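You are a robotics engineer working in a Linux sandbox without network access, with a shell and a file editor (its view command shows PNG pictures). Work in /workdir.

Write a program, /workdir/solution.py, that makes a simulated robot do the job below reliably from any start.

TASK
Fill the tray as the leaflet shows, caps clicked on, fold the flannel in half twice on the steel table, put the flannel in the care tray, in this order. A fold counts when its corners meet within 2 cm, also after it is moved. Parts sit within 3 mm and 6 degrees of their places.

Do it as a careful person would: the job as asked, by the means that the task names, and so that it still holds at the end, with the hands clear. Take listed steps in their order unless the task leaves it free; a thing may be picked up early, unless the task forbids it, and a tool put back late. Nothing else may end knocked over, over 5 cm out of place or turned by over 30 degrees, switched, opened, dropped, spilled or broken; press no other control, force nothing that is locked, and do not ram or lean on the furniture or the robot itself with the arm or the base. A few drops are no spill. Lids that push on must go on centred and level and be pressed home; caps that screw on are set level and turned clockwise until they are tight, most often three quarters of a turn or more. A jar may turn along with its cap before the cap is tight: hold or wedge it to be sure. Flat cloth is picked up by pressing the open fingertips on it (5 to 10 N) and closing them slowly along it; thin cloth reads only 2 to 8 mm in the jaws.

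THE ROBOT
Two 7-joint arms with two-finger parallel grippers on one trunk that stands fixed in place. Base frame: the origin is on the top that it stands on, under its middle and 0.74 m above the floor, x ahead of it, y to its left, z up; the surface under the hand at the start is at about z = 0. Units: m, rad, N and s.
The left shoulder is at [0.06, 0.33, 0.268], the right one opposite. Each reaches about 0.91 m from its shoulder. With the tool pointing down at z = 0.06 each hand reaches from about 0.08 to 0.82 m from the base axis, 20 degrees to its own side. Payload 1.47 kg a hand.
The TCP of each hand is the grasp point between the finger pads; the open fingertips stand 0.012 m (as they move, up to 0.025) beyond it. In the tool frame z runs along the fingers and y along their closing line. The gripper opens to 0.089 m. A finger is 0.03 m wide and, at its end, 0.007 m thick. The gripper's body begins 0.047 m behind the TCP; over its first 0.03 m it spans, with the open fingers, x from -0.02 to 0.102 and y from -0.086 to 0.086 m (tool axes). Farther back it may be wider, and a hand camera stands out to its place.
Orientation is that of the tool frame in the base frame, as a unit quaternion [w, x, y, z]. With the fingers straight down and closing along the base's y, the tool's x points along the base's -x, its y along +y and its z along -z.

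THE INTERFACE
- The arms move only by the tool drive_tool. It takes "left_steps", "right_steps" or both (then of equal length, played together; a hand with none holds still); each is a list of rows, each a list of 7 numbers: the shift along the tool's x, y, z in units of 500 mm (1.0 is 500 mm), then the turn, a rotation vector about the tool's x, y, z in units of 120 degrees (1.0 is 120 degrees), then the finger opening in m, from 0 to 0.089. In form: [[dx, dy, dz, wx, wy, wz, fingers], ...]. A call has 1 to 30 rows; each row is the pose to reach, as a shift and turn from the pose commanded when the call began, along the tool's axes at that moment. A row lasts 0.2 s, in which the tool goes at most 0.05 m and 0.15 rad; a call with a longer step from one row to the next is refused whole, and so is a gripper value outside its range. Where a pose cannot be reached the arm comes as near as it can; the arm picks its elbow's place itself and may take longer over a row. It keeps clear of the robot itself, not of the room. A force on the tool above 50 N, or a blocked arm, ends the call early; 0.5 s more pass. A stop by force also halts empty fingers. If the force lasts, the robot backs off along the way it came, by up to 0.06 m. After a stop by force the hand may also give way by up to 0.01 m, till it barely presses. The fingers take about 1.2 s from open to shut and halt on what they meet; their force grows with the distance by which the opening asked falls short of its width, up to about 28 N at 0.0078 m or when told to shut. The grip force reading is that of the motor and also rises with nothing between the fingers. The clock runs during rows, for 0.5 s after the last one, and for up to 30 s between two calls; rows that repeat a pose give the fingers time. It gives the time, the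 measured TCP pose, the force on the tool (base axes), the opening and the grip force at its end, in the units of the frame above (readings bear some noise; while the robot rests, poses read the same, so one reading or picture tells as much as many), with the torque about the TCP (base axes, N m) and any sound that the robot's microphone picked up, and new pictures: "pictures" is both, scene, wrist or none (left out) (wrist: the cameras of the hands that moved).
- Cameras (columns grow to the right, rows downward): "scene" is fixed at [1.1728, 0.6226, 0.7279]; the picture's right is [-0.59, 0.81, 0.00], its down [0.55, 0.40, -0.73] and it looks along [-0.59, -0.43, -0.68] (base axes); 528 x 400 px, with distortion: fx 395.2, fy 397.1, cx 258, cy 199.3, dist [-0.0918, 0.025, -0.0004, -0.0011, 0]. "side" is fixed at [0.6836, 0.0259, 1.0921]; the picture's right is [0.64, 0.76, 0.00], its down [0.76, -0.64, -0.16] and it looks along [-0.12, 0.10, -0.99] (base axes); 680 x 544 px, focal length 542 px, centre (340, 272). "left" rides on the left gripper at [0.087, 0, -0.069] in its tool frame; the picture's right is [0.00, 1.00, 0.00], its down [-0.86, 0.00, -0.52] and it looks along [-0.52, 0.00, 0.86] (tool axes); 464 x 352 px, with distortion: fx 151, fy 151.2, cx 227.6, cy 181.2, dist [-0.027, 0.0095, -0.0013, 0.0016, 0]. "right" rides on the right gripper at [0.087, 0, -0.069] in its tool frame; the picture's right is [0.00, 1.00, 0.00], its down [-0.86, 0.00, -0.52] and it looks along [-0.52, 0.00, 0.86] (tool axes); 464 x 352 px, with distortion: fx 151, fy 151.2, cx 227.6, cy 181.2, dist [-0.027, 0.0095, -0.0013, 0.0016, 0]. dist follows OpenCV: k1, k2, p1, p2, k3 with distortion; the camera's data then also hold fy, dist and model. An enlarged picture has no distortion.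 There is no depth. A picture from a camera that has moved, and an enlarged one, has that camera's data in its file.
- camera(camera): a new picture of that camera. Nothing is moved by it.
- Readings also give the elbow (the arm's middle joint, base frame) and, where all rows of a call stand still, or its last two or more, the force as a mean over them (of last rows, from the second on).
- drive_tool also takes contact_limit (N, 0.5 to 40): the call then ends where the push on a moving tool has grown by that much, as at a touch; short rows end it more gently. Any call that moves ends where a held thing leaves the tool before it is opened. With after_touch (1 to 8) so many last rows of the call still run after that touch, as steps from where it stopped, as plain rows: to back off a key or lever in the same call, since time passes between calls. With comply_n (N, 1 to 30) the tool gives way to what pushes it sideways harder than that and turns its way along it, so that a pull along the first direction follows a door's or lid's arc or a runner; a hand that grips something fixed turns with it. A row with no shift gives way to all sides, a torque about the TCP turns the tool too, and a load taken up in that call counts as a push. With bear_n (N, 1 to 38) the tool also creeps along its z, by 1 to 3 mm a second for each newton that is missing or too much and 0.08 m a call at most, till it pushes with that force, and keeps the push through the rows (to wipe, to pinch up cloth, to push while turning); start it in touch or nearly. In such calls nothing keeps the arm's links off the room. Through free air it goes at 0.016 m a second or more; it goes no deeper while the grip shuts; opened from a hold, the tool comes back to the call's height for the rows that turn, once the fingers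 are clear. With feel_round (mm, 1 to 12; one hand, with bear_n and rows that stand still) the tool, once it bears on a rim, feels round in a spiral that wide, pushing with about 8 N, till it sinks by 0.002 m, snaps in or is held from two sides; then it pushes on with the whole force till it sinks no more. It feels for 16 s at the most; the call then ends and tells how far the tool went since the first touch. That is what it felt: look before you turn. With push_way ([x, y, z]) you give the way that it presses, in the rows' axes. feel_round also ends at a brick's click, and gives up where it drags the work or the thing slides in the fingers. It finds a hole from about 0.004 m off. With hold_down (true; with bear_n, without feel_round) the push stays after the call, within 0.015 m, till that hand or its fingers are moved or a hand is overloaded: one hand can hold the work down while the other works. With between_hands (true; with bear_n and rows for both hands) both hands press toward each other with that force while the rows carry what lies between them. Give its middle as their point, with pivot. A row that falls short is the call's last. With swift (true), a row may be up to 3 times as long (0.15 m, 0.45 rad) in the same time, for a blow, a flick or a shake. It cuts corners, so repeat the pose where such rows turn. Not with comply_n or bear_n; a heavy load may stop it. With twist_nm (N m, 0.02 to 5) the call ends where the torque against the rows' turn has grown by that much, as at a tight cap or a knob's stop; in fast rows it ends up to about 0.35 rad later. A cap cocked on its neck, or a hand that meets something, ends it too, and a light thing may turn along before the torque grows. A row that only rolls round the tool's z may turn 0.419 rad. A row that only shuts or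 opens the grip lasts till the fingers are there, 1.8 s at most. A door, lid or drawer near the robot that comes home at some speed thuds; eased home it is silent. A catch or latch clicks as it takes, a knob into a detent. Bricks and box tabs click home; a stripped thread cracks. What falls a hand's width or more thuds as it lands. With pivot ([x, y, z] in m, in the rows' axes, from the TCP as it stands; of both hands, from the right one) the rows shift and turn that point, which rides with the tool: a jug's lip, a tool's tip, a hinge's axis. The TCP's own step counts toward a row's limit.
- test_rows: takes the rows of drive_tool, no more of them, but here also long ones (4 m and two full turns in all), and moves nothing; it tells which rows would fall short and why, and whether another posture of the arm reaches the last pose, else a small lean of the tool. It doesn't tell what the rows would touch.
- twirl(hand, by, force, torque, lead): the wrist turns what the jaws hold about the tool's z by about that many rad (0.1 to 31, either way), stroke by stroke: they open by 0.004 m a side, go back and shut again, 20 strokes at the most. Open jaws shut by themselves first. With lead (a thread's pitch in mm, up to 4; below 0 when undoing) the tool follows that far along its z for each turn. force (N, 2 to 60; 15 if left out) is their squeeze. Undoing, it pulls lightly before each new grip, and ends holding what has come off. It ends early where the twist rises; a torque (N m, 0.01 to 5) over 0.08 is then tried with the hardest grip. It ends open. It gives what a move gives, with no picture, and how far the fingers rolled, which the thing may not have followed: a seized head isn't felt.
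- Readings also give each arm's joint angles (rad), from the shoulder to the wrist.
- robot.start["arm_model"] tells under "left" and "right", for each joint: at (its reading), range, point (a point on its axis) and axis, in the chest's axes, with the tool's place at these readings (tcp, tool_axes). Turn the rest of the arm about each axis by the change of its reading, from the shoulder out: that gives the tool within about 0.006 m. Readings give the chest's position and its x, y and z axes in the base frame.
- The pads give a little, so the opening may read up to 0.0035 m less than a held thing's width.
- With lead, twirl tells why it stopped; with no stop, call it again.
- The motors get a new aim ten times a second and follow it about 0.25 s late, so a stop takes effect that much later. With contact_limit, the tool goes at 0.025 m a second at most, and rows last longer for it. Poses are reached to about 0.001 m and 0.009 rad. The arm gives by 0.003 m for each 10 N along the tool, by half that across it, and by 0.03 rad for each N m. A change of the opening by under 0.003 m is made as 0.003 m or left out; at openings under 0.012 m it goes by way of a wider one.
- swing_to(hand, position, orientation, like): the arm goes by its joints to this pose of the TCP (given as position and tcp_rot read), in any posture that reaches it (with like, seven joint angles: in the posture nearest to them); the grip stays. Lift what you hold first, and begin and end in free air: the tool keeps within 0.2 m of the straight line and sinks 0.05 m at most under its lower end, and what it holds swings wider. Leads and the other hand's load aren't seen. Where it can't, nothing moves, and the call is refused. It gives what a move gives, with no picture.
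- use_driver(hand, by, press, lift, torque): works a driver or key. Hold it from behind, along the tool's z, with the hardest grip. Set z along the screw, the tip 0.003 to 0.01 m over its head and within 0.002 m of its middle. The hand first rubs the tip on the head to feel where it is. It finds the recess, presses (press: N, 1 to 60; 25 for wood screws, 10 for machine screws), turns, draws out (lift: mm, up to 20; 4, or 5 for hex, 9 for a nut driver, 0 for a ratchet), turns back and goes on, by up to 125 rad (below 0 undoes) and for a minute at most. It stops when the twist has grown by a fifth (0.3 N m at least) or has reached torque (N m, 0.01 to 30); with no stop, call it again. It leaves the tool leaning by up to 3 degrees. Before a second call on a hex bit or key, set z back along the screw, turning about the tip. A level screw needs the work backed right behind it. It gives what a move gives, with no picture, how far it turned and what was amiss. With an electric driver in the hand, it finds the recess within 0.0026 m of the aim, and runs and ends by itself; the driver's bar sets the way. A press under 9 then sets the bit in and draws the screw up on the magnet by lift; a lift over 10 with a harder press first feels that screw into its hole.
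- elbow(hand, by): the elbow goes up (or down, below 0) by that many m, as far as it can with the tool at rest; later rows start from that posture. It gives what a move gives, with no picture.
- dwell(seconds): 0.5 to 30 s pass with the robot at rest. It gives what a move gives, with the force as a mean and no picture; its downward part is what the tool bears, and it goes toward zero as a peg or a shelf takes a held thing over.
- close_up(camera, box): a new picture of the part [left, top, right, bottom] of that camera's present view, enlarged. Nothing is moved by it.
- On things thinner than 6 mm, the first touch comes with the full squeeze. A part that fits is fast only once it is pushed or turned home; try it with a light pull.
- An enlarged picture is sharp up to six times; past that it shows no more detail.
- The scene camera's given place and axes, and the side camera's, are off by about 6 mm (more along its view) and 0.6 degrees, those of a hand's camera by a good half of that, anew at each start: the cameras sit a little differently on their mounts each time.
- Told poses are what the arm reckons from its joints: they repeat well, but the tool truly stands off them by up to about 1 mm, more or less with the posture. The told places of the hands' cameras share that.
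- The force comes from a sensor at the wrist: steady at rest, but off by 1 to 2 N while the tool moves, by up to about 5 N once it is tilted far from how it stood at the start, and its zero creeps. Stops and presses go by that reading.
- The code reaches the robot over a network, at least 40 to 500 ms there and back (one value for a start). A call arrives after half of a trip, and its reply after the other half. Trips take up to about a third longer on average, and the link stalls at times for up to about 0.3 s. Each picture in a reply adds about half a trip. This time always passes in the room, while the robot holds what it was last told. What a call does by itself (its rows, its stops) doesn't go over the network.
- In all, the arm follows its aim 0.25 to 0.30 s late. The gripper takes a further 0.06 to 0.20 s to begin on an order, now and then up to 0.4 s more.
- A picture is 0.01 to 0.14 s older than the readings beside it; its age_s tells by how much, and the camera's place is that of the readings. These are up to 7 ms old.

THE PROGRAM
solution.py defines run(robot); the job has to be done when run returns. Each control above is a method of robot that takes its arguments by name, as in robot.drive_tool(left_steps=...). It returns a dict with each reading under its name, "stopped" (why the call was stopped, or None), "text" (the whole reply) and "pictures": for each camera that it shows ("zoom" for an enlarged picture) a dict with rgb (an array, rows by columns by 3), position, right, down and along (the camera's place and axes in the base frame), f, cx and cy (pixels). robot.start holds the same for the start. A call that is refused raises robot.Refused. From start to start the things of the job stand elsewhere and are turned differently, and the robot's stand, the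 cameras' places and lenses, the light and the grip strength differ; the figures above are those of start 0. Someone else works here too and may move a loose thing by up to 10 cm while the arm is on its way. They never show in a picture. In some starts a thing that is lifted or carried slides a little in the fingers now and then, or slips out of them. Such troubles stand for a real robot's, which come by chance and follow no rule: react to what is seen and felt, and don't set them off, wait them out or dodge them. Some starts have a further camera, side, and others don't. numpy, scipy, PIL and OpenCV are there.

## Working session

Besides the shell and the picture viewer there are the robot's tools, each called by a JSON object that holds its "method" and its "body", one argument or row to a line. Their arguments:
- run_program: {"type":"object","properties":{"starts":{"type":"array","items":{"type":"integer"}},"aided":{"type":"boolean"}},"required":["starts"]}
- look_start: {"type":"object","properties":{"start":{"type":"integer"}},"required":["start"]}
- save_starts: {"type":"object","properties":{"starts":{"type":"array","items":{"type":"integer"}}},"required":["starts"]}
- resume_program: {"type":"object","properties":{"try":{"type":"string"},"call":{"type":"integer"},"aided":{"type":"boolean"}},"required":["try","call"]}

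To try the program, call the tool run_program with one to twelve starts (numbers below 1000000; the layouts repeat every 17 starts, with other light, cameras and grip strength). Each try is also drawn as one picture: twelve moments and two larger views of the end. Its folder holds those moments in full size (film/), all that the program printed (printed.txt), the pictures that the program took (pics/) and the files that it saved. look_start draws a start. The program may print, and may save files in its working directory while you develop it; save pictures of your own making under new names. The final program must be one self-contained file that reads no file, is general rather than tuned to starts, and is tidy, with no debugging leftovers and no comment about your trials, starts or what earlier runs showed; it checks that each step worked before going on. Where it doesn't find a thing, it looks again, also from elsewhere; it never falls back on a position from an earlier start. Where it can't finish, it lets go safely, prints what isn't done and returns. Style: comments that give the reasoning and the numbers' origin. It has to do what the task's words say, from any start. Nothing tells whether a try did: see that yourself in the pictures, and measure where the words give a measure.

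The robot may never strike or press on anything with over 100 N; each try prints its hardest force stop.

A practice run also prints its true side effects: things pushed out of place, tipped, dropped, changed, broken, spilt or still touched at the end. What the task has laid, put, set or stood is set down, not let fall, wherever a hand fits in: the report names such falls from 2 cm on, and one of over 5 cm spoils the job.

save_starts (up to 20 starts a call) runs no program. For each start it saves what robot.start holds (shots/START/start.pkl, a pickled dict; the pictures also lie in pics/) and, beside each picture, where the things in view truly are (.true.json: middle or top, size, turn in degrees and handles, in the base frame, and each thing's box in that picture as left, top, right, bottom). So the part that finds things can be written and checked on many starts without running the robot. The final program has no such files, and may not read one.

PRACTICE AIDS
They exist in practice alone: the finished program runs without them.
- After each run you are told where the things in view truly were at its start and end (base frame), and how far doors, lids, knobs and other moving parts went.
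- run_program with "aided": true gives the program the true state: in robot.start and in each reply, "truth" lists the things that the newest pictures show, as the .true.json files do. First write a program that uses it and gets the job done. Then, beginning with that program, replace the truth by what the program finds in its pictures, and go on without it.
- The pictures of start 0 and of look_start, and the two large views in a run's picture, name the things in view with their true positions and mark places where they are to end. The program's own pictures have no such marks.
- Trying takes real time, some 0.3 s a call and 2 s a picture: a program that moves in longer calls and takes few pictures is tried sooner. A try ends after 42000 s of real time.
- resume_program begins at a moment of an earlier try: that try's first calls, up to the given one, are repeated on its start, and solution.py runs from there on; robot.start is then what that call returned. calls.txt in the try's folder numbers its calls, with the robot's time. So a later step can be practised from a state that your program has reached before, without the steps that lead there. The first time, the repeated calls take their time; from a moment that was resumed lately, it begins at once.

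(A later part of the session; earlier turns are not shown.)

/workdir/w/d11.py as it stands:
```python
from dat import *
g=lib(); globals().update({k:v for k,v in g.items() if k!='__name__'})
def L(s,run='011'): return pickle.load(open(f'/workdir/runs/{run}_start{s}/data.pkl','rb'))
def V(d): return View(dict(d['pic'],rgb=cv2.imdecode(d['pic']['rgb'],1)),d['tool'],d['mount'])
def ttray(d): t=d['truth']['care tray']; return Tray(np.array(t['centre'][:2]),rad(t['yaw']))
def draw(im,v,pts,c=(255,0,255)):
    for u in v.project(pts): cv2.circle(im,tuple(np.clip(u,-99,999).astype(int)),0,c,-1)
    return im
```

```bash
cd /workdir/w/src; cat f_tray.py
```

```text
# ---------------------------------------------------------------- filling the tray

WRIST_TURN = rad(160)  # the last joint turns 175 degrees each way
SQUEEZE = 0.008  # asking this much under a width gives the whole grip force
PAD = 0.015  # half a finger's width
TIGHT = -0.003  # the hand's model is this much too big
FAR, LEANING = 0.78, rad(35)  # this far from the shoulder, a part may have to be fetched with the hand pitched farther
STEEPEST, FLATTEST = rad(-25), rad(76)  # beyond these pitches the camera or the wrist meets the table


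@dataclass
class Stance:
    """A pose of the left hand at a part; the hand comes down aside of it by that vector."""
    position: np.ndarray
    yaw: float
    pitch: float
    merit: float = 0.0
    opening: float = KEEP
    room: float = 0.0
    aside: np.ndarray = field(default_factory=lambda: np.zeros(3))

    def pose(self, shift=0.0, opening=KEEP):
        return [*(self.position + shift), self.yaw, self.pitch, 0, opening]


def stances_round(point, in_tool, pitch, turns=span(WRIST_TURN, rad(5))):
    """The stances, all round, that bring a point of the tool frame to this point."""
    return [Stance(point - tool_axes(yaw, pitch) @ in_tool, yaw, pitch, -0.01 * abs(pitch))
            for yaw in azimuth("left", point) + turns]


class Filler:
    """Puts the bottles in their sockets and the caps on the bottles, with the left hand."""

    def __init__(self, arms, eyes, scene, pilot, scout):
        self.arms, self.eyes, self.scene, self.pilot, self.scout = arms, eyes, scene, pilot, scout
        self.hold = None  # the held part, with its base and axis in the tool frame

    def fill(self):
        """Bottles first, then caps.  After a setback the others go first, which also makes room."""
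        scene = self.scene
        # Working outward, the camera looks over sockets that are still empty.
        outward = way(scene.tray.yaw) @ way(azimuth("left", scene.tray.socket("white")))
        setbacks = dict.fromkeys(sorted(PARTS, key=lambda part: outward * SOCKET_X[part.colour]), 0)
        upset = False
        while len(scene.placed) < len(PARTS):
            part = min(setbacks, key=lambda part: (part in scene.placed, part.kind, setbacks[part]))
            if setbacks[part] > 4:
                raise Trouble(f"the {part} could not be placed")
            try:
                if upset:
                    self.free_hand()
                    self.scout.sort_out(self.scout.find_tray())
                    upset = False
                self.bring(part, setbacks[part])
                # Should it be missed later on, that is its first setback.
                setbacks[part] = 1
            except Trouble as trouble:
                print(f"Setback with the {part}: {trouble}")
                setbacks[part] += 1
                upset = True

    def bring(self, part, again):
        """Put a part in its place; again counts the setbacks with it, and each of them asks for more room."""
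        scene, name = self.scene, str(part)
        self.arms.heard.clear()
        if not (again and self.is_home(part)):
            if again or name not in scene.loose or not scene.loose[name].upright:
                self.scout.search(part)
            # What has fallen may need nudges, a move to a roomy place and up to two quarter turns.
            for _ in range(7):
                if again and not self.can_grasp(scene.loose[name], TIGHT + 0.002 * (again - 1)):
                    self.nudge(name)
                elif self.pick(name).upright and self.upright_pitch() < LEANING:
                    break
                else:
                    self.set_down()
                self.scout.search(part)
            else:
                raise Trouble("it will not stand up in the clear")
            self.insert(part)
            if not self.is_home(part, self.arms.pose("left")[3:5]):
                raise Trouble("it is not in its place")
        scene.loose.pop(name, None)
        scene.placed.append(part)

    def choose(self, part, stances, openings, ignore=(), mind_cloth=True):
        """The best of these stances at a part, with the best of these openings."""
        others = self.scene.others(part, *ignore)
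        foot, now = circle(part.base, part.radius)[0][::4], self.arms.pose("left")[3]
        options = []
        for stance in stances:
            axes, toward = tool_axes(stance.yaw, stance.pitch), azimuth("left", stance.position)
            yaw = nearest_turn(stance.yaw, toward)
            if abs(yaw - toward) > WRIST_TURN or not all(reachable("left", stance.position + z * UP, axes) for z in (0, 0.12)):
                continue
            screened = hidden(foot, stance.position + axes @ CAMERA_AT + 0.03 * UP, others).mean()
            for opening in openings:
                room = self.scene.room(stance.position + hand_points(opening) @ axes.T, others, mind_cloth)
                # Room counts up to 12 mm; a wide opening, a clear view and a short turn count for less.
                merit = (stance.merit + min(room, 0.012) + 0.4 * opening - 0.004 * screened
                         - 0.0005 * (abs(yaw - now) + abs(yaw - toward)))
                options.append((merit - (room < 0), replace(stance, yaw=yaw, opening=opening, room=room)))
        if not options:
            raise Trouble("its place is out of reach")
        return best(options)[1]

    def plan_grasp(self, part):
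        """How to take a part; the pads are to hold it in the way that it will be put down."""
        scene, tip = self.scene, tip_length(2 * part.radius)
        openings = 2 * (part.radius + np.array([0.011, 0.007, 0.004]))
        # A bottle is taken high enough for the fingertips to stay over the deck, a cap just over its rim.
        grip = DECK_Z - SEAT_Z + 0.009 if part.kind == "bottle" else 0.004
        stances = []
        if part.upright:
            far = np.linalg.norm(part.base[:2] - SHOULDER["left"][:2]) > FAR
            for pitch in rad([0, 10, 20, 30] + [45, 55] * bool(far)):
                # A leaning finger has a lower corner, and the part is taken toward that corner.
                on_tips = np.array([-PAD * np.sin(pitch), 0, tip - 0.004 * (pitch > LEANING)])
                stances += stances_round(part.base + (grip + 0.009 * np.sin(pitch)) * UP, on_tips, pitch)
        else:
            # Pitching the hand up turns whatever points to the camera's side upward.  Only a
            # grasp that leans the other way leaves enough pitch for a quarter turn.
            lying = part.axis[2] > -0.7
            length, depth = (part.height / 2, part.radius) if lying else (part.radius, part.height / 2)
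            yaws = heading(part.axis) + rad(np.add.outer([0, 180], [-8, 0, 8])) if lying else span(np.pi, rad(10))
            for yaw in yaws.ravel():
                forward = not lying or way(yaw) @ part.axis[:2] > 0
                for pitch in rad([-20, -15, 0, 15, 30]):
                    point = part.middle + at_height((max(grip, PAD + 0.002) - length) * forward * way(yaw),
                                                    0.0015 + PAD * abs(np.sin(pitch)) - depth)
                    skew = abs(across(way(yaw)) @ part.axis[:2])
                    stances.append(Stance(point - tip * tool_axes(yaw, pitch)[:, 2], yaw, pitch,
                                          0.015 * (forward and pitch < 0) - 0.03 * skew - 0.002 * abs(pitch)))
        on_table = part.upright and part.base[2] < 0.003
        stance = self.choose(part, stances, openings, mind_cloth=on_table)
        cloth = scene.heap.data[scene.heap.query_ball_point(part.base[:2], 0.06)]
        if stance.room < 0 and on_table and len(cloth):
            # The flannel's edge lies over it: reach in under that from the side, with the pads' edges.
            away = at_height(unit(part.base[:2] - cloth.mean(0)), 0)
            stances = [replace(stance, position=stance.position + 0.006 * away, aside=0.035 * away,
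                               merit=stance.merit + 0.005 * way(stance.yaw) @ away[:2])
                       for stance in stances if abs(way(stance.yaw) @ away[:2]) > 0.98]
            stance = self.choose(part, stances, openings[1:], mind_cloth=False)
        return stance

    def can_grasp(self, part, room):
        """Whether a grasp is within reach and has this much room."""
        with suppress(Trouble):
            return self.plan_grasp(part).room >= room
        return False

    def nudge(self, name):
        """Drag a part, with the fingertips astride it, from where they cannot get round it."""
        scene, part = self.scene, self.scene.loose[name]
        core = at_height(np.linspace(part.base, part.top, 3), max(part.middle[2], 0.02))

        def merit(shift):
            # Up to 0.66 from the shoulder, the hand gets at a lying part whichever way that points.
            beyond = np.linalg.norm((part.middle + shift - SHOULDER["left"])[:2]) - 0.66
            return sum(scene.room(core + share * shift, scene.others(part)) for share in (0.3, 0.6, 1)) - 3 * max(beyond, 0)

        shift = max(at_height(0.04 * way(span(np.pi, rad(15))), 0), key=merit)
        crown = part.middle + (part.radius if abs(part.axis[2]) < 0.7 else part.height / 2) * UP
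        stances = [replace(stance, merit=stance.merit + 0.005 * abs(way(stance.yaw) @ part.axis[:2]))
                   for pitch in rad([0, -15, 15, 30])
                   for stance in stances_round(crown, np.array([0, 0, tip_length(0)]), pitch)]
        stance = self.choose(part, stances, [part.radius], mind_cloth=False)
        if stance.room < TIGHT - 0.01:
            raise Trouble("there is no room for the hand")
        self.pilot.travel("left", stance.pose(0.015 * UP, stance.opening))
        self.sink(0.025, 3)
        self.sink(0.001, 4)
        self.arms.to("left", stance.position + shift, step=0.005, contact_limit=8)
        scene.loose[name] = part.moved((self.arms.position("left") - stance.position) * [1, 1, 0])

    def confirm(self, part, *rivals):
        """Look at the part under the hand once more, for it may have been moved."""
        view = self.eyes.close([part.base, part.top], 0.03)
        seen = self.scout.recognise([part, *rivals], [view], 0.014)
        if seen is None:
            raise Trouble("it is not as it was seen")
        self.scene.loose[str(part)] = seen
        return seen

    def pick(self, name):
        """Take a loose part, and give it as it stood or lay."""
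        arms, scene = self.arms, self.scene
        for _ in range(3):
            part = scene.loose[name]
            stance = self.plan_grasp(part)
            if stance.room < TIGHT:
                raise Trouble("there is no room for the hand")
            # The fingertips wait over the tallest loose thing.
            tallest = max(DECK_Z, *(max(other.top[2], other.base[2], 2 * other.radius) for other in scene.loose.values()))
            hover = stance.aside + max(tallest + 0.04 - stance.position[2], 0.02) * UP
            self.pilot.travel("left", stance.pose(hover, stance.opening), then=[stance.pose()])
            seen = self.confirm(part, part.flipped())
            if np.linalg.norm(seen.middle - part.middle) < 0.005 and seen.axis @ part.axis > 0:
                break
        else:
            raise Trouble("it does not keep still")
        stance.position = stance.position + seen.middle - part.middle
        arms.move({"left": [stance.pose(shift) for shift in (hover, stance.aside, 0)]}, step=0.005, contact_limit=6)
        if np.linalg.norm(arms.position("left") - stance.position) > 0.004:
            raise Trouble("the hand met something")
        part, seen = seen, self.confirm(seen)
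        shift = seen.middle - part.middle
        if abs(shift[:2] @ across(way(stance.yaw))) > 0.006:
            raise Trouble("it has moved")
        if np.linalg.norm(shift) > 0.002:
            arms.move({"left": [stance.pose(shift)]}, step=0.005, contact_limit=6)
        arms.fingers(["left"], 2 * part.radius - SQUEEZE)
        axes = arms.axes("left")
        # The pads bring the part to their middle.
        self.hold = replace(part, base=(seen.base - arms.position("left")) @ axes * [1, 0, 1],
                            axis=unit(seen.axis @ axes * [1, 0, 1]))
        del scene.loose[name]
        if not self.holding():
            raise Trouble("the fingers did not get it")
        if stance.aside.any():
            arms.move({"left": [stance.pose(stance.aside + 0.002 * UP)]}, step=0.01)
        return seen

    def holding(self):
        return self.hold is not None and abs(self.arms.width("left") - 2 * self.hold.radius) < 0.005

    def carried(self):
        axes = self.arms.axes("left")
        return replace(self.hold, base=self.arms.position("left") + axes @ self.hold.base, axis=axes @ self.hold.axis)

    def upright_pitch(self):
        """The pitch at which the held part stands upright."""
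        return np.arctan2(self.hold.axis[0], -self.hold.axis[2])

    def carry(self, stance, rise):
        """Take the held part to this height over a stance, slowly and no higher than the things on the way ask."""
        ends = [circle(end, self.hold.radius, self.hold.axis)[0][::4] for end in (self.hold.base, self.hold.top)]
        body = np.concatenate([hand_points(2 * self.hold.radius), *ends])
        arms, goal, pitch = self.arms, stance.pose(rise * UP), self.arms.pose("left")[4]
        if abs(stance.pitch - pitch) > rad(10) or max(pitch, stance.pitch) > LEANING:
            return self.pilot.travel("left", goal, TRAVEL_Z + 0.03, [stance.pose()], step=0.03)
        self.pilot.ease("left", self.pilot.route("left", goal, 0) + [stance.pose()])
        path = arms.rows({"left": self.pilot.route("left", goal, 0)}, 0.01)["left"]
        needs = []
        for pose in path:
            points = at_height(pose, 0) + body @ tool_axes(*pose[3:6]).T
            # It stays 1 cm over any cap, found or not.
            needs.append(next((z for z in np.arange(0.036 - points[:, 2].min(), 0.2, 0.01)
                               if self.scene.room(points + (z - 0.01) * UP, self.scene.others()) > 0.012), 0.2))
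        needs[0], needs[-1] = max(needs[0], arms.position("left")[2]), goal[2]
        # It rises by 1 cm for each cm of its way, and is up 3 cm early.
        ahead = np.abs(np.subtract.outer(*[np.arange(len(path))] * 2))
        path[:, 2] = np.max(needs - 0.01 * np.maximum(ahead - 3, 0), 1)
        arms.move({"left": [*path[:-1:3], path[-1], goal]}, 0.032)

    def check_hold(self, *points, tilt=rad(24)):
        """See how the part sits in the fingers now; it can slide between the pads, and tip by up to this tilt."""
        part, position, axes = self.carried(), self.arms.position("left"), self.arms.axes("left")
        view = self.eyes.close([part.base, part.top, *points], 0.035)
        match, seen = part.slid(view, 0.006, tilt, [self.scene.tray], axes)
        if match < 0.32:
            match, seen = best([(match, seen), part.slid(view, 0.016, tilt, [self.scene.tray], axes)])
        if match < 0.24 or not self.holding():
            raise Trouble("it is not to be seen in the fingers")
        self.hold = replace(seen, base=(seen.base - position) @ axes, axis=seen.axis @ axes)
        return view

    def sink(self, depth, force, step=0.002):
        """Straight down by up to this depth, till the push reaches the force."""
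        return self.arms.to("left", z=self.arms.position("left")[2] - depth, step=step, contact_limit=force)

    def let_go(self, opening):
        self.arms.fingers(["left"], opening)
        self.hold = None
        self.arms.to("left", z=self.arms.position("left")[2] + 0.03, step=0.015)

    def insert(self, part):
        """Bring the held part into its socket or onto its bottle's neck, and let go once it is down."""
        arms, scene = self.arms, self.scene
        bottle = Part(part.colour, "bottle")
        depth = DECK_Z - SEAT_Z if part.kind == "bottle" else bottle.height - SIZES[part.colour][3]
        # A cap that is on its neck rests 3 mm high till it is pressed.
        slack = depth / 2 if part.kind == "bottle" else 0.0048
        sure = False
        for attempt in range(5):
            seat, hold = scene.seat(part), self.hold
            stances = stances_round(seat.base, self.hold.base, self.upright_pitch())
            stance = self.choose(seat, stances, [2 * part.radius + 0.01], [bottle], mind_cloth=False)
            if stance.room < TIGHT:
                raise Trouble("there is no room for the hand")
            self.carry(stance, depth + 0.02)
            view = self.check_hold(scene.tray.socket(part.colour), tilt=0.0 if sure else rad(24))
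            held, sure = self.carried(), False
            if not self.scout.follow_tray(view, [held]):
                self.scout.find_tray()
                continue
            if held.axis[2] < np.cos(rad(2.5)):
                # Before its own colour an edge may be mistaken, so the tilt is taken anew over the bay's bare floor.
                self.hold, sure = hold, True
                over_bay = stance.position + at_height(0.07 * across(way(scene.tray.yaw)), 0)
                self.carry(replace(stance, position=over_bay), depth + 0.02)
                self.check_hold()
                continue
            # Socket and neck leave about 1 mm of play, so both ends are taken from the same picture.
            screens = [held, *scene.others(bottle)]
            mouth = (sight(view, scene.tray.ring(part.colour), screens) if part.kind == "bottle"
                     else scene.seat(bottle).sight(view, [scene.tray, *screens]))
            goal = scene.seat(part).base + fit([mouth], 0.003)[0]
            for _ in range(2):
                target = arms.position("left") + goal + (depth + 0.003) * UP - self.carried().base
                arms.to("left", target, target[2], step=0.02)
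            # A firmer push takes it over the mouth's edge.  Feeling round drags the tray, and comes last.
            for push, force in enumerate((4, 10, 6)[:2 if attempt < 2 else 3]):
                if push == 2:
                    arms.call("drive_tool", left_steps=[[0, 0, 0, 0, 0, 0, arms.opening["left"]]] * 5, bear_n=8,
                              feel_round=3, push_way=(-UP @ arms.axes("left")).tolist())
                met = self.sink(max(self.carried().base[2] - goal[2], 0) + 0.002, force)["stopped"]
                if part.kind == "cap" and push == 0 and not (met or self.sink(0.006, force)["stopped"]) and self.holding():
                    # A cap that was cocked on the neck can have drawn the bottle out.
                    scene.placed = [other for other in scene.placed if other.colour != part.colour]
                    raise Trouble("its bottle is not under it")
                if self.holding() and self.carried().base[2] - goal[2] < slack:
                    return self.let_go(stance.opening)
        raise Trouble("it does not go in")

    def is_home(self, part, turn=None):
        """Whether the part is seen in its place and, if it is a cap, is or gets clicked on."""
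        scene = self.scene
        seat = scene.seat(part)
        # From straight above, a ring would pass for a bottle's shoulder.
        pose = self.scout.station(seat.base[:2] + 0.09 * across(way(scene.tray.yaw)), TRAVEL_Z + 0.01)
        if turn is not None:
            pose = [*self.arms.position("left")[:2], TRAVEL_Z + 0.01, *turn, 0, KEEP]
        self.pilot.travel("left", pose)
        view = self.eyes.close(seat.middle, 0.09)
        self.scout.follow_tray(view, [seat])
        screens = [scene.tray, *scene.others(part, Part(part.colour, "bottle"))]
        match, seen = scene.seat(part).fitted([view], 0.004, screens, np.eye(3))
        top = view.sample(view.colours[part.colour if part.kind == "cap" else "white"], circle(seen.top, 0.004)[0])
        if match.mean() < 0.28 or min(seen.tint([view], screens), top.mean()) < 0.3:
            return False
        return part.kind == "bottle" or "snap" in self.arms.heard or self.press(scene.seat(part))

    def press(self, cap):
        """Press a cap home with the shut fingertips, for between the pads it would only slide."""
        arms = self.arms
        stances = [stance for pitch in rad([0, 10, 20]) for stance in
                   stances_round(cap.top, np.array([-PAD * (pitch > 0), 0, tip_length(0)]), pitch)]
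        stance = self.choose(cap, stances, [0.0], [Part(cap.colour, "bottle")], mind_cloth=False)
        arms.fingers(["left"], 0)
        self.pilot.travel("left", stance.pose(0.008 * UP))
        for force in (33, 40, 40, 0):
            self.sink(0.02, 3)
            proud = arms.position("left")[2] - stance.position[2]
            # A bare neck is 8 mm lower than a cap.  The arm gives by 12 mm under 40 N.
            if proud > -0.004 and force:
                self.sink(0.02, force)
            arms.move({"left": [stance.pose(0.008 * UP)]}, step=0.02)
            if proud < -0.004 or "snap" in arms.heard:
                return proud > -0.004
        if proud > 0.002:
            raise Trouble("it does not click")
        return True

    def set_down(self):
        """Put the held part on a roomy spot of the table, as nearly upright as the hand can turn it."""
        arms, scene = self.arms, self.scene
        arms.to("left", z=max(arms.position("left")[2], TRAVEL_Z + 0.02), step=0.03)
        self.check_hold()
        part = self.hold
        pitches = nearest_turn(self.upright_pitch() + rad(np.array([0, -90, 90, 180])), 0)
        # A part that is let go at a lean of 8 degrees rights itself.
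        pitch = next(np.clip(pitch, STEEPEST, FLATTEST) for pitch in pitches if STEEPEST < pitch < FLATTEST + rad(8))
        lean = abs(np.cos(pitch - self.upright_pitch()))
        opening = 2 * part.radius + 0.016
        # Its middle comes down to this height, or the last few mm short of it where a finger is lower.
        height = max(lean * part.height / 2 + (1 - lean) * part.radius,
                     ((part.middle - hand_points(opening)) @ tool_axes(0, pitch)[2]).max() - 0.002)
        # From the side, the wrist keeps its usual bend however far the hand is pitched.
        turns, stances = rad(np.array([-120, -100, -80, 80, 100, 120])), []
        for distance, turn in grid(np.arange(0.34, 0.7, 0.03), rad(np.arange(-70, 40, 4))):
            xy = SHOULDER["left"][:2] + distance * way(turn)
            # To take it from any side again, the camera needs 0.12 of room.
            room = min(scene.room(at_height([xy], 0.031), scene.others()), scene.tray.distance(at_height(xy, 0.02)), 0.12)
            if scene.table.to_own(xy)[1] > 0.09 and scene.leaflet.to_own(xy)[1] < -0.08 and not scene.ground(xy) and room > 0.055:
                for stance in stances_round(at_height(xy, height + 0.003), part.middle, pitch, turns):
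                    # The wrist, too, is to stay well off the leaflet, the mast and the other arm.
                    wrist = stance.position - 0.3 * tool_axes(stance.yaw, pitch)[:, 2]
                    if scene.leaflet.to_own(wrist)[1] < -0.1 and scene.table.to_own(wrist)[0] > 0.1:
                        stances.append(replace(stance, merit=0.1 * room - 0.02 * abs(distance - 0.5)))
        stance = self.choose(self.carried(), stances, [opening])
        if stance.room < TIGHT:
            raise Trouble("there is no room to put it down")
        self.carry(stance, 0.015)
        self.check_hold()
        self.sink(self.carried().middle[2] - height + 0.003, 3)
        scene.loose[str(part)] = self.carried()
        self.let_go(stance.opening)

    def free_hand(self):
        """After a setback, put down what the hand still holds."""
        arms = self.arms
        if self.holding():
            self.set_down()
        else:
            self.let_go(min(max(arms.opening["left"], arms.width("left") + 0.01), WIDE))
        arms.to("left", z=max(arms.position("left")[2], TRAVEL_Z))
        arms.fingers(["left"], WIDE)
```

```bash
cd /workdir/w/src; cat a_head.py b_arms.py e_pilot.py
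```

```text
"""Fill the care tray, cap the bottles, fold the flannel twice and lay it in the tray.

The leaflet shows each bottle in the socket that is ringed in its colour, and then
each cap on the bottle of its colour.  The left hand does that work and its camera
does the looking; the right hand joins in for the flannel.

A pose is [x, y, z, yaw, pitch, roll, opening].  Yaw is the heading of the hand's
camera side, and a positive pitch leans the fingers toward that side.  In a pose
that is asked for, KEEP leaves a value as it is.  Units are m, rad and N.
"""
from contextlib import suppress
from dataclasses import dataclass, field, replace
from functools import cached_property
from itertools import permutations

import cv2
import numpy as np
from scipy.ndimage import gaussian_filter, label, maximum_filter
from scipy.optimize import least_squares
from scipy.spatial import cKDTree
from scipy.spatial.distance import cdist
from scipy.spatial.transform import Rotation

rad = np.radians
KEEP = np.nan
UP = np.array([0.0, 0.0, 1.0])
FLAT = np.eye(3)[:2]
SQUARE = np.array([[-1.0, -1], [1, -1], [1, 1], [-1, 1]])

# The robot, from its description.
HANDS = ("left", "right")
SHOULDER = {"left": np.array([0.06, 0.33, 0.268]), "right": np.array([0.06, -0.33, 0.268])}
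CAMERA_AT = np.array([0.087, 0.0, -0.069])
CAMERA_AXES = np.array([[0, 1, 0], [-0.8557, 0, -0.5174], [-0.5174, 0, 0.8557]])
WIDE = 0.089

# The tray, measured in its own frame: x runs along the row of sockets.
TRAY_HALF = np.array([0.125, 0.1375])
DECK_Z = 0.035  # with the rings on it
FLOOR_Z = 0.004
SEAT_Z = 0.012  # the bottom of a socket
ROW_Y = -0.109
BAY_Y = 0.0275
BAY_HALF = np.array([0.12, 0.105])
SOCKET_X = {"orange": -0.0940, "blue": -0.0483, "white": -0.0005, "yellow": 0.0513, "red": 0.0970}
RING_EDGES = (0.0008, 0.0041)  # a ring's inner and outer edge, beyond its bottle's radius

# The parts, measured in close pictures: a bottle's radius, height, neck radius and
# shoulder height, and its cap's radius and height.
SIZES = {
    "orange": (0.015, 0.084, 0.009, 0.066, 0.015, 0.026),
    "blue": (0.013, 0.072, 0.007, 0.056, 0.013, 0.024),
    "white": (0.019, 0.052, 0.016, 0.044, 0.020, 0.016),
    "yellow": (0.017, 0.066, 0.013, 0.056, 0.017, 0.018),
    "red": (0.011, 0.076, 0.008, 0.064, 0.012, 0.020),
}

# Hue (middle, half width, in degrees) and least saturation of each colour.
HUES = {
    "red": (2, 12, 0.35),
    "orange": (24, 10, 0.40),
    "yellow": (50, 15, 0.40),
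    "green": (115, 40, 0.14),
    "blue": (222, 16, 0.38),
}


class Trouble(Exception):
    """A step did not work."""


class Slip(Trouble):
    """What was held has left the fingers."""


class Refusal(Trouble):
    """The robot would not take a call, and nothing moved."""


def unit(vector):
    return vector / np.maximum(np.linalg.norm(vector, axis=-1, keepdims=True), 1e-12)


def way(angle):
    return np.stack([np.cos(angle), np.sin(angle)], -1)


def heading(vector):
    return np.arctan2(vector[1], vector[0])


def across(vector):
    """The vector turned a quarter to the left."""
    return np.stack([-vector[..., 1], vector[..., 0]], -1)


def nearest_turn(angle, near, period=2 * np.pi):
    """The angle, plus the multiple of period that brings it closest to near."""
    return near + (angle - near + period / 2) % period - period / 2


def at_height(points, z):
    points = np.asarray(points, float)[..., :2]
    return np.concatenate([points, np.broadcast_to(z, points.shape[:-1])[..., None]], -1)


def grid(*axes):
    return np.stack(np.meshgrid(*axes, indexing="ij"), -1).reshape(-1, len(axes))


def span(reach, step):
    count = int(round(reach / step))
    return np.arange(-count, count + 1) * step


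def largest_patch(mask, size):
    """The largest patch of a mask, without what is thinner than this many cells."""
    patches, _ = label(cv2.morphologyEx(mask.astype(np.uint8), cv2.MORPH_OPEN, np.ones((size, size), np.uint8)))
    return patches == 1 + np.bincount(patches.ravel(), minlength=2)[1:].argmax()


def best(options):
    """Of (score, thing) pairs, the pair with the highest score."""
    return max(options, key=lambda option: option[0])


def tool_axes(yaw, pitch=0.0, roll=0.0):
    down = Rotation.from_euler("z", yaw).as_matrix() * [1, -1, -1]
    return down @ Rotation.from_euler("YX", [pitch, roll]).as_matrix()


def azimuth(hand, point):
    return heading(np.asarray(point)[:2] - SHOULDER[hand][:2])


def tip_length(opening):
    """How far the fingertips stand beyond the TCP; they swing forward as they shut."""
    return np.interp(opening, [0, 0.03, 0.05, 0.07, WIDE], [0.025, 0.0248, 0.0227, 0.0185, 0.012])


# ---------------------------------------------------------------- moving


class Arms:
    """The robot's controls, with poses in the base frame and the newest readings."""

    def __init__(self, robot):
        self.robot = robot
        self.now = dict(robot.start)
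        self.heard = []
        self.opening = {hand: min(WIDE, robot.start[hand + "_width"]) for hand in HANDS}

    def call(self, control, **arguments):
        try:
            reply = getattr(self.robot, control)(**arguments)
        except self.robot.Refused as refusal:
            raise Refusal(refusal) from None
        self.now.update(reply)
        self.heard += reply.get("heard", "").replace(",", " ").split()
        return reply

    def position(self, hand):
        return np.array(self.now[hand + "_position"], float)

    def axes(self, hand):
        return Rotation.from_quat(np.roll(self.now[hand + "_tcp_rot"], -1)).as_matrix()

    def joints(self, hand):
        return np.array(self.now[hand + "_joint angles"], float)

    def width(self, hand):
        return self.now[hand + "_width"]

    def pose(self, hand):
        """The present pose, with the yaw unwound as the last joint has it."""
        axes, position = self.axes(hand), self.position(hand)
        wound = azimuth(hand, position) + self.joints(hand)[6] * (1 if hand == "left" else -1)
        yaw = nearest_turn(np.arctan2(axes[0, 1], -axes[1, 1]), wound)
        pitch, roll, _ = Rotation.from_matrix(tool_axes(yaw).T @ axes).as_euler("YXZ")
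        return np.array([*position, yaw, pitch, roll, self.opening[hand]])

    def rows(self, paths, step):
        """Each hand's list of poses, cut into rows along straight lines and in step."""
        rows = {hand: [self.pose(hand)] for hand in paths}
        for goals in zip(*paths.values()):
            legs = [np.nan_to_num(np.array(goal, float) - rows[hand][-1]) for hand, goal in zip(paths, goals)]
            need = max(max(np.linalg.norm(leg[:3]) / step, np.abs(leg[3:6]).sum() / 0.14) for leg in legs)
            count = max(1, int(np.ceil(need)))
            for hand, leg in zip(paths, legs):
                rows[hand] += list(rows[hand][-1] + np.outer(np.arange(1, count + 1) / count, leg))
        return {hand: np.array(poses[1:]) for hand, poses in rows.items()}

    def move(self, paths, step=0.045, **options):
        """Take each hand through its poses.  Only a contact_limit may end that early."""
        rows = self.rows(paths, step)
        while True:
            # A call has 30 rows at most, and its turn must stay under half a circle.
            count = min(30, *(np.sum(np.cumprod(np.abs(poses[:, 3] - self.pose(hand)[3]) < 2.7))
                              for hand, poses in rows.items()))
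            steps = {hand + "_steps": self.steps(hand, poses[:count]) for hand, poses in rows.items()}
            aims = {hand: poses[count - 1] for hand, poses in rows.items()}
            reply = self.call("drive_tool", **steps, **options)
            for hand, poses in rows.items():
                self.opening[hand] = aims[hand][6]
                rows[hand] = poses[count:]
            if reply["stopped"] and "contact_limit" not in options:
                raise (Slip if "left the tool" in reply["stopped"] else Trouble)(reply["stopped"])
            if "out of reach" in reply["text"] and not self.arrived(aims):
                raise Trouble("the arm does not get there")
            if reply["stopped"] or not len(rows[hand]):
                return reply

    def arrived(self, aims):
        return all(np.linalg.norm(self.position(hand) - pose[:3]) < 0.004
                   and np.trace(self.axes(hand).T @ tool_axes(*pose[3:6])) > 1 + 2 * np.cos(0.04) for hand, pose in aims.items())

    def steps(self, hand, poses):
        """Poses as the rows of drive_tool: shifts in 0.5 m and turns in 120 degrees."""
        position, axes = self.position(hand), self.axes(hand)
        return [np.r_[(pose[:3] - position) @ axes / 0.5,
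                      Rotation.from_matrix(axes.T @ tool_axes(*pose[3:6])).as_rotvec() / rad(120),
                      np.clip(pose[6], 0, WIDE)].tolist() for pose in poses]

    def to(self, hand, xy=(KEEP, KEEP), z=KEEP, yaw=KEEP, pitch=KEEP, roll=KEEP, opening=KEEP, **options):
        return self.move({hand: [[*xy[:2], z, yaw, pitch, roll, opening]]}, **options)

    def fingers(self, hands, opening):
        for hand in hands:
            self.opening[hand] = opening
        return self.call("drive_tool", **{hand + "_steps": [[0, 0, 0, 0, 0, 0, opening]] for hand in hands})

    def links(self, hand, joints):
        """The TCP, the tool's axes and each joint's point and axis, by the robot's arm model."""
        model = self.robot.start["arm_model"][hand]
        turn, shift = np.eye(3), np.array(self.robot.start["chest position"], float)
        points, axes = np.array(model["point"]), unit(np.array(model["axis"]))
        for i, angle in enumerate(joints - model["at"]):
            own = turn @ cv2.Rodrigues(axes[i] * angle)[0]
            shift = shift + (turn - own) @ points[i]
            turn = own
            points[i], axes[i] = turn @ points[i] + shift, turn @ axes[i]
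        return turn @ model["tcp"] + shift, turn @ np.array(model["tool_axes"]).T, points, axes

    def solve(self, hand, joints, pose, free=slice(None), rounds=2):
        """The joint angles for a pose, by the least change of the free joints."""
        joints = np.array(joints)
        for _ in range(rounds):
            position, turned, points, axes = self.links(hand, joints)
            miss = np.r_[pose[:3] - position, cv2.Rodrigues(tool_axes(*pose[3:6]) @ turned.T)[0].ravel()]
            rates = np.c_[np.cross(axes, position - points), axes][free].T
            change = rates.T @ np.linalg.solve(rates @ rates.T + 1e-4 * np.eye(6), miss)
            joints[free] += change / max(1.0, np.abs(change).max() / 0.4)
        return joints

    def foresee(self, hand, joints, path):
        """The joint angles along a path: the robot, too, changes its joints as little as it can."""
        course = [joints]
        for pose in self.rows({hand: path}, 0.045)[hand]:
            course.append(self.solve(hand, course[-1], pose))
        return course

    def twisted(self, hand, pose, twist):
        """Joint angles for a pose, elbow up, with the upper arm twisted by this much."""
        toward, side = azimuth(hand, pose), 1 if hand == "left" else -1
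        joints = np.array([-side * toward, 0.3, 0, 1.8, 0, 1.0, side * (pose[3] - toward)])
        for share in (0, 0.5, 1):
            joints[2] = share * twist
            joints = self.solve(hand, joints, pose, [0, 1, 3, 4, 5, 6], 8)
        return joints

    def swing(self, hand, joints):
        """Change to this posture with the tool where it is; tells whether the robot did."""
        try:
            reply = self.call("swing_to", hand=hand, position=self.now[hand + "_position"],
                              orientation=self.now[hand + "_tcp_rot"], like=joints.tolist())
        except Refusal:
            return False
        if reply["stopped"]:
            raise Trouble(reply["stopped"])
        return True


# ---------------------------------------------------------------- getting about

TRAVEL_Z = 0.145  # the fingertips clear the tallest capped bottle by 2 cm
SWING_Z = 0.21  # a change of posture may dip the tool by 5 cm
# Where each hand is out of the other's way, and the right one out of the pictures.
ASIDE = {"left": np.array([0.58, 0.32, 0.33, rad(-30), 0, 0, WIDE]), "right": np.array([0.3, -0.56, 0.3, rad(20), 0, 0, 0.06])}
TWISTS = (-0.8, -0.4, 0.0, 0.4, 0.8)
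# Balls (x, y, z, radius) that fill out the mast between the arms, and a hand in its tool frame.
MAST = np.r_[[[0, 0, 0.03, 0.05], [0, 0, 0.07, 0.045]], np.linspace([-0.01, 0, 0.11, 0.025], [-0.13, 0, 0.6, 0.025], 15)]
HAND_BALLS = np.concatenate([grid([0], [-0.04, 0.04], [0], [0.025]), grid([0], [-0.05, 0, 0.05], [-0.07, -0.12], [0.038]),
                             grid([0.075], [0], [-0.075], [0.035]), grid([0], [0], [-0.17, -0.22], [0.048])])


class Pilot:
    """Takes a hand from place to place over the things, and minds its elbow.

    The upper arm's twist creeps with every trip of the hand.  Left alone, the
    elbow would end up in the leaflet or down on the table.
    """

    def __init__(self, arms, scene):
        self.arms, self.scene = arms, scene

    def strain(self, hand, course):
        """How awkward a run of joint angles is: 0 is easy, 1 is worth a change of posture."""
        course = np.array(course)
        strain = 4 * max(0, np.abs(course[:, 2]).max() - 0.9) + 4 * max(0, np.abs(course[:, 6]).max() - 2.85)
        strain += 4 * max(0, np.abs(course[:, 4]).max() - 1.3)
        gap = 0.03
        for joints in course[::2]:
            _, _, points, axes = self.arms.links(hand, joints)
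            upper = np.outer([0, 0.2, 0.4, 0.7, 1], points[2] - SHOULDER[hand]) + SHOULDER[hand]
            # The links are 0.047 in radius; the first third of the upper arm runs 0.062 aside.
            body = np.concatenate([upper, upper[:3] - 0.062 * axes[1], np.linspace(points[3], points[4], 4)])
            gap = min(gap, body[:, 2].min() - 0.16)
            if self.scene.leaflet:
                gap = min(gap, self.scene.leaflet.distance(body).min() - 0.047)
        return strain + (0.03 - gap) / 0.005

    def ease(self, hand, path):
        """Take the posture, here in free air, in which the path ahead is easiest."""
        arms = self.arms
        now = self.strain(hand, arms.foresee(hand, arms.joints(hand), path))
        if now < 1:
            return
        postures = [arms.twisted(hand, arms.pose(hand), twist) for twist in TWISTS]
        strains = [self.strain(hand, arms.foresee(hand, joints, path)) + 0.2 * abs(joints[2]) for joints in postures]
        for index in np.argsort(strains):
            if strains[index] > now - 0.6:
                return
            if arms.position(hand)[2] < SWING_Z - 0.01:
                arms.to(hand, z=SWING_Z)
            if arms.swing(hand, arms.twisted(hand, arms.pose(hand), TWISTS[index])):
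                return

    def balls(self, hand, pose):
        """Middles and radii of balls that fill out the hand, the wrist, the forearm and the shoulder at a pose."""
        _, _, points, _ = self.arms.links(hand, self.arms.twisted(hand, pose, 0.0))
        middles = np.concatenate([pose[:3] + HAND_BALLS[:, :3] @ tool_axes(*pose[3:6]).T,
                                  np.linspace(points[3], points[4], 6), points[5:],
                                  at_height([SHOULDER[hand]] * 4, [0.04, 0.12, 0.2, 0.28])])
        return np.c_[middles, np.r_[HAND_BALLS[:, 3], [0.05] * 8, [0.07] * 4]]

    def apart(self, poses):
        """The least gap between the two arms, and from them to the mast, at a pose for each hand."""
        left, right = (self.balls(hand, np.array(poses[hand])) for hand in HANDS)
        return min((cdist(some[:, :3], others[:, :3]) - some[:, 3:] - others[:, 3]).min()
                   for some, others in ((left, right), (left, MAST), (right, MAST)))

    def route(self, hand, pose, over):
        """Up to a height, across and down to the pose."""
        start, goal, shoulder = self.arms.pose(hand), np.array(pose, float), SHOULDER[hand][:2]
        clear = np.r_[start[:2], max(start[2], min(over, TRAVEL_Z)), start[3:]]
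        start[2] = max(start[2], over, goal[2])
        goal[2] = max(over, goal[2])
        path = [start, goal]
        # Turned round with a steep pitch, the wrist would go through straight.
        if max(abs(start[4]), abs(goal[4])) > rad(35):
            path[1:1] = [np.r_[end[:4], 0, end[5:]] for end in path]
        # Close by its shoulder the arm would fold up, so the way bends round that.
        middle = (start[:2] + goal[:2]) / 2 - shoulder
        if np.linalg.norm(middle) < 0.22:
            path.insert(len(path) // 2, np.r_[shoulder + 0.25 * unit(middle), (start + goal)[2:4] / 2, 0, 0, KEEP])
        for point in path:
            # A stretched arm can only be higher if it is drawn in.
            while np.linalg.norm(point[:2] - shoulder) > 0.55 and not reachable(hand, point[:3], tool_axes(*point[3:6])):
                point[:2] -= 0.01 * unit(point[:2] - shoulder)
        return [clear, *path, pose]

    def travel(self, hand, pose, over=TRAVEL_Z, then=(), step=0.045):
        """Go to a pose over the things; then is the path that is meant to follow."""
        self.ease(hand, self.route(hand, pose, over) + list(then))
        self.arms.move({hand: self.route(hand, pose, over)}, step)
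```

```bash
cd /workdir/w; cat ed.py; echo ----; cat un2.py; echo ----; cat sp2.py; echo ---; ls ../runs | sed 's/_start.*//' | sort | uniq -c; ls ../runs/029_start896
```

```text
def sub(f,a,b,n=1):
    import glob; f=glob.glob('/workdir/w/src/'+f+'*')[0]
    s=open(f).read(); assert s.count(a)==n,(f,a,s.count(a)); open(f,'w').write(s.replace(a,b))
----
from un import *
from multiprocessing import Pool
def job(s):
    d=glob.glob(f'/workdir/runs/{sys.argv[1]}_start{s}')[0]; sc,L=looks(d); P,m,_=stock(d); o=[]; y=sc.table.yaw; ims=[]
    for p,v,sh,two,ing in L:
        txt='%d:%.2f'%(p['t'],sh.area/.09)
        if .45<sh.area/.09<.53: txt+=str(mm(sh.sides(y)))
        if two:
            nx=P[[q['n'] for q in P].index(p['n'])+1:][:1]; yy=nearest_turn(sc.tray.yaw,y,np.pi/2) if ing else y
            c,out=sh.open_corner(yy); g=.004*bool(ing); F=[sh.top_corner(c,out,g+STACK_Z),*sh.jutting(c,out,g+.014)]; e1=cdist(F,F).max(); e2=0
            if nx:
                w=mk(nx[0],m)
                if np.linalg.norm(w.tool[0][:2]-c)<.01:
                    cl,li=w.cloth(sc.tray_tone),w.hsv[2]
                    if ing: cl=cl*(li>.42*np.average(li,weights=cl+1e-9))
                    F+=Shape(w,cl,c,g+.007).jutting(c,out,g+.007); e2=cdist(F,F).max()
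                    if ing:
                        im=w.rgb.astype(np.uint8).copy()
                        for k,q in enumerate(F): cv2.circle(im,tuple(w.project(np.array([[*q,g+(.022 if k==0 else .007)]]))[0].astype(int).tolist()),3,(255,0,255) if k==0 else (255,0,0),1)
                        cv2.putText(im,f'{s} {e2*1e3:.1f}',(3,14),0,.5,(255,255,0),1); ims.append(im[:352])
            txt+=f" [{'TRAY' if ing else 'table'} {e1*1e3:.1f}/{e2*1e3:.1f} f{sh.is_folded(2,yy):d}]"
        o.append(txt)
    return f'{s} '+' '.join(o),ims
if __name__=='__main__':
    R=Pool(2).map(job,sys.argv[2:])
    for t,_ in R: print(t)
    sheet([cv2.resize(i,(464,352)) for _,I in R for i in I],4,'/tmp/a.png')
----
from d11 import *
import re
R=pickle.load(open('/workdir/w/spreads.pkl','rb'))
def mk(r):
    sh=Shape.__new__(Shape); sh.points=r['pts']; sh.area=r['area']*.09; return sh
def label(r,sh):
    k=r['k'][:,:2]; o={}
    for i in sh.tips:
        d=np.linalg.norm(k-sh.points[i],axis=1); j=np.argsort(d); o[i]=(j[0] if d[j[0]]<.022 else -1, d[j[1]]<.05)
    return o
def good(l,a,b): return l[a][0]>=0 and l[b][0]>=0 and (l[a][0]-l[b][0])%2==1 and not l[a][1] and not l[b][1]
def pairs(sh): return [(a,b) for a,b in permutations(sh.tips,2) if np.linalg.norm(sh.points[a]-sh.points[b])>.16]
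if __name__=='__main__':
    for r in R:
        if r['act']!='spread' or r['area']>.95 or (r['first'] and (r['after'] or 0)>.95): continue
        sh=mk(r); l=label(r,sh); P=sorted(pairs(sh),key=lambda p:-(sh.tips[p[0]]+sh.tips[p[1]]+sh.edge_likeness(*p)))
        T=Frame(*r['table']); ch=[np.array(eval(x))/1e3 for x in re.findall(r'\((\[.*?\])',r['tips'])]
        ci=[min(sh.tips,key=lambda i:np.linalg.norm(T.to_own(sh.points[i])-c)) for c in ch]
        print(r['run'],r['s'],r['n'],'%.2f'%r['area'],'->',r['after'],'true tips',sum(v[0]>=0 and not v[1] for v in l.values()),'/',len(l),'ranks',[i for i,p in enumerate(P) if good(l,*p)][:3],'chosen',[int(l[i][0]) if not l[i][1] else 'D' for i in ci],'GOOD' if len(ci)==2 and good(l,*ci) else '')
---
      1 002
      1 003
      1 004
      6 005
      8 006
      8 007
     12 008
     12 009
     12 010
     12 011
     12 013
     12 015
     12 016
     12 018
     12 019
     12 021
     12 022
     12 023
     12 024
     12 025
     12 026
     12 027
     12 028
     12 029
calls.txt
film
film.png
pics
printed.txt
solution.py
stock.pkl
```

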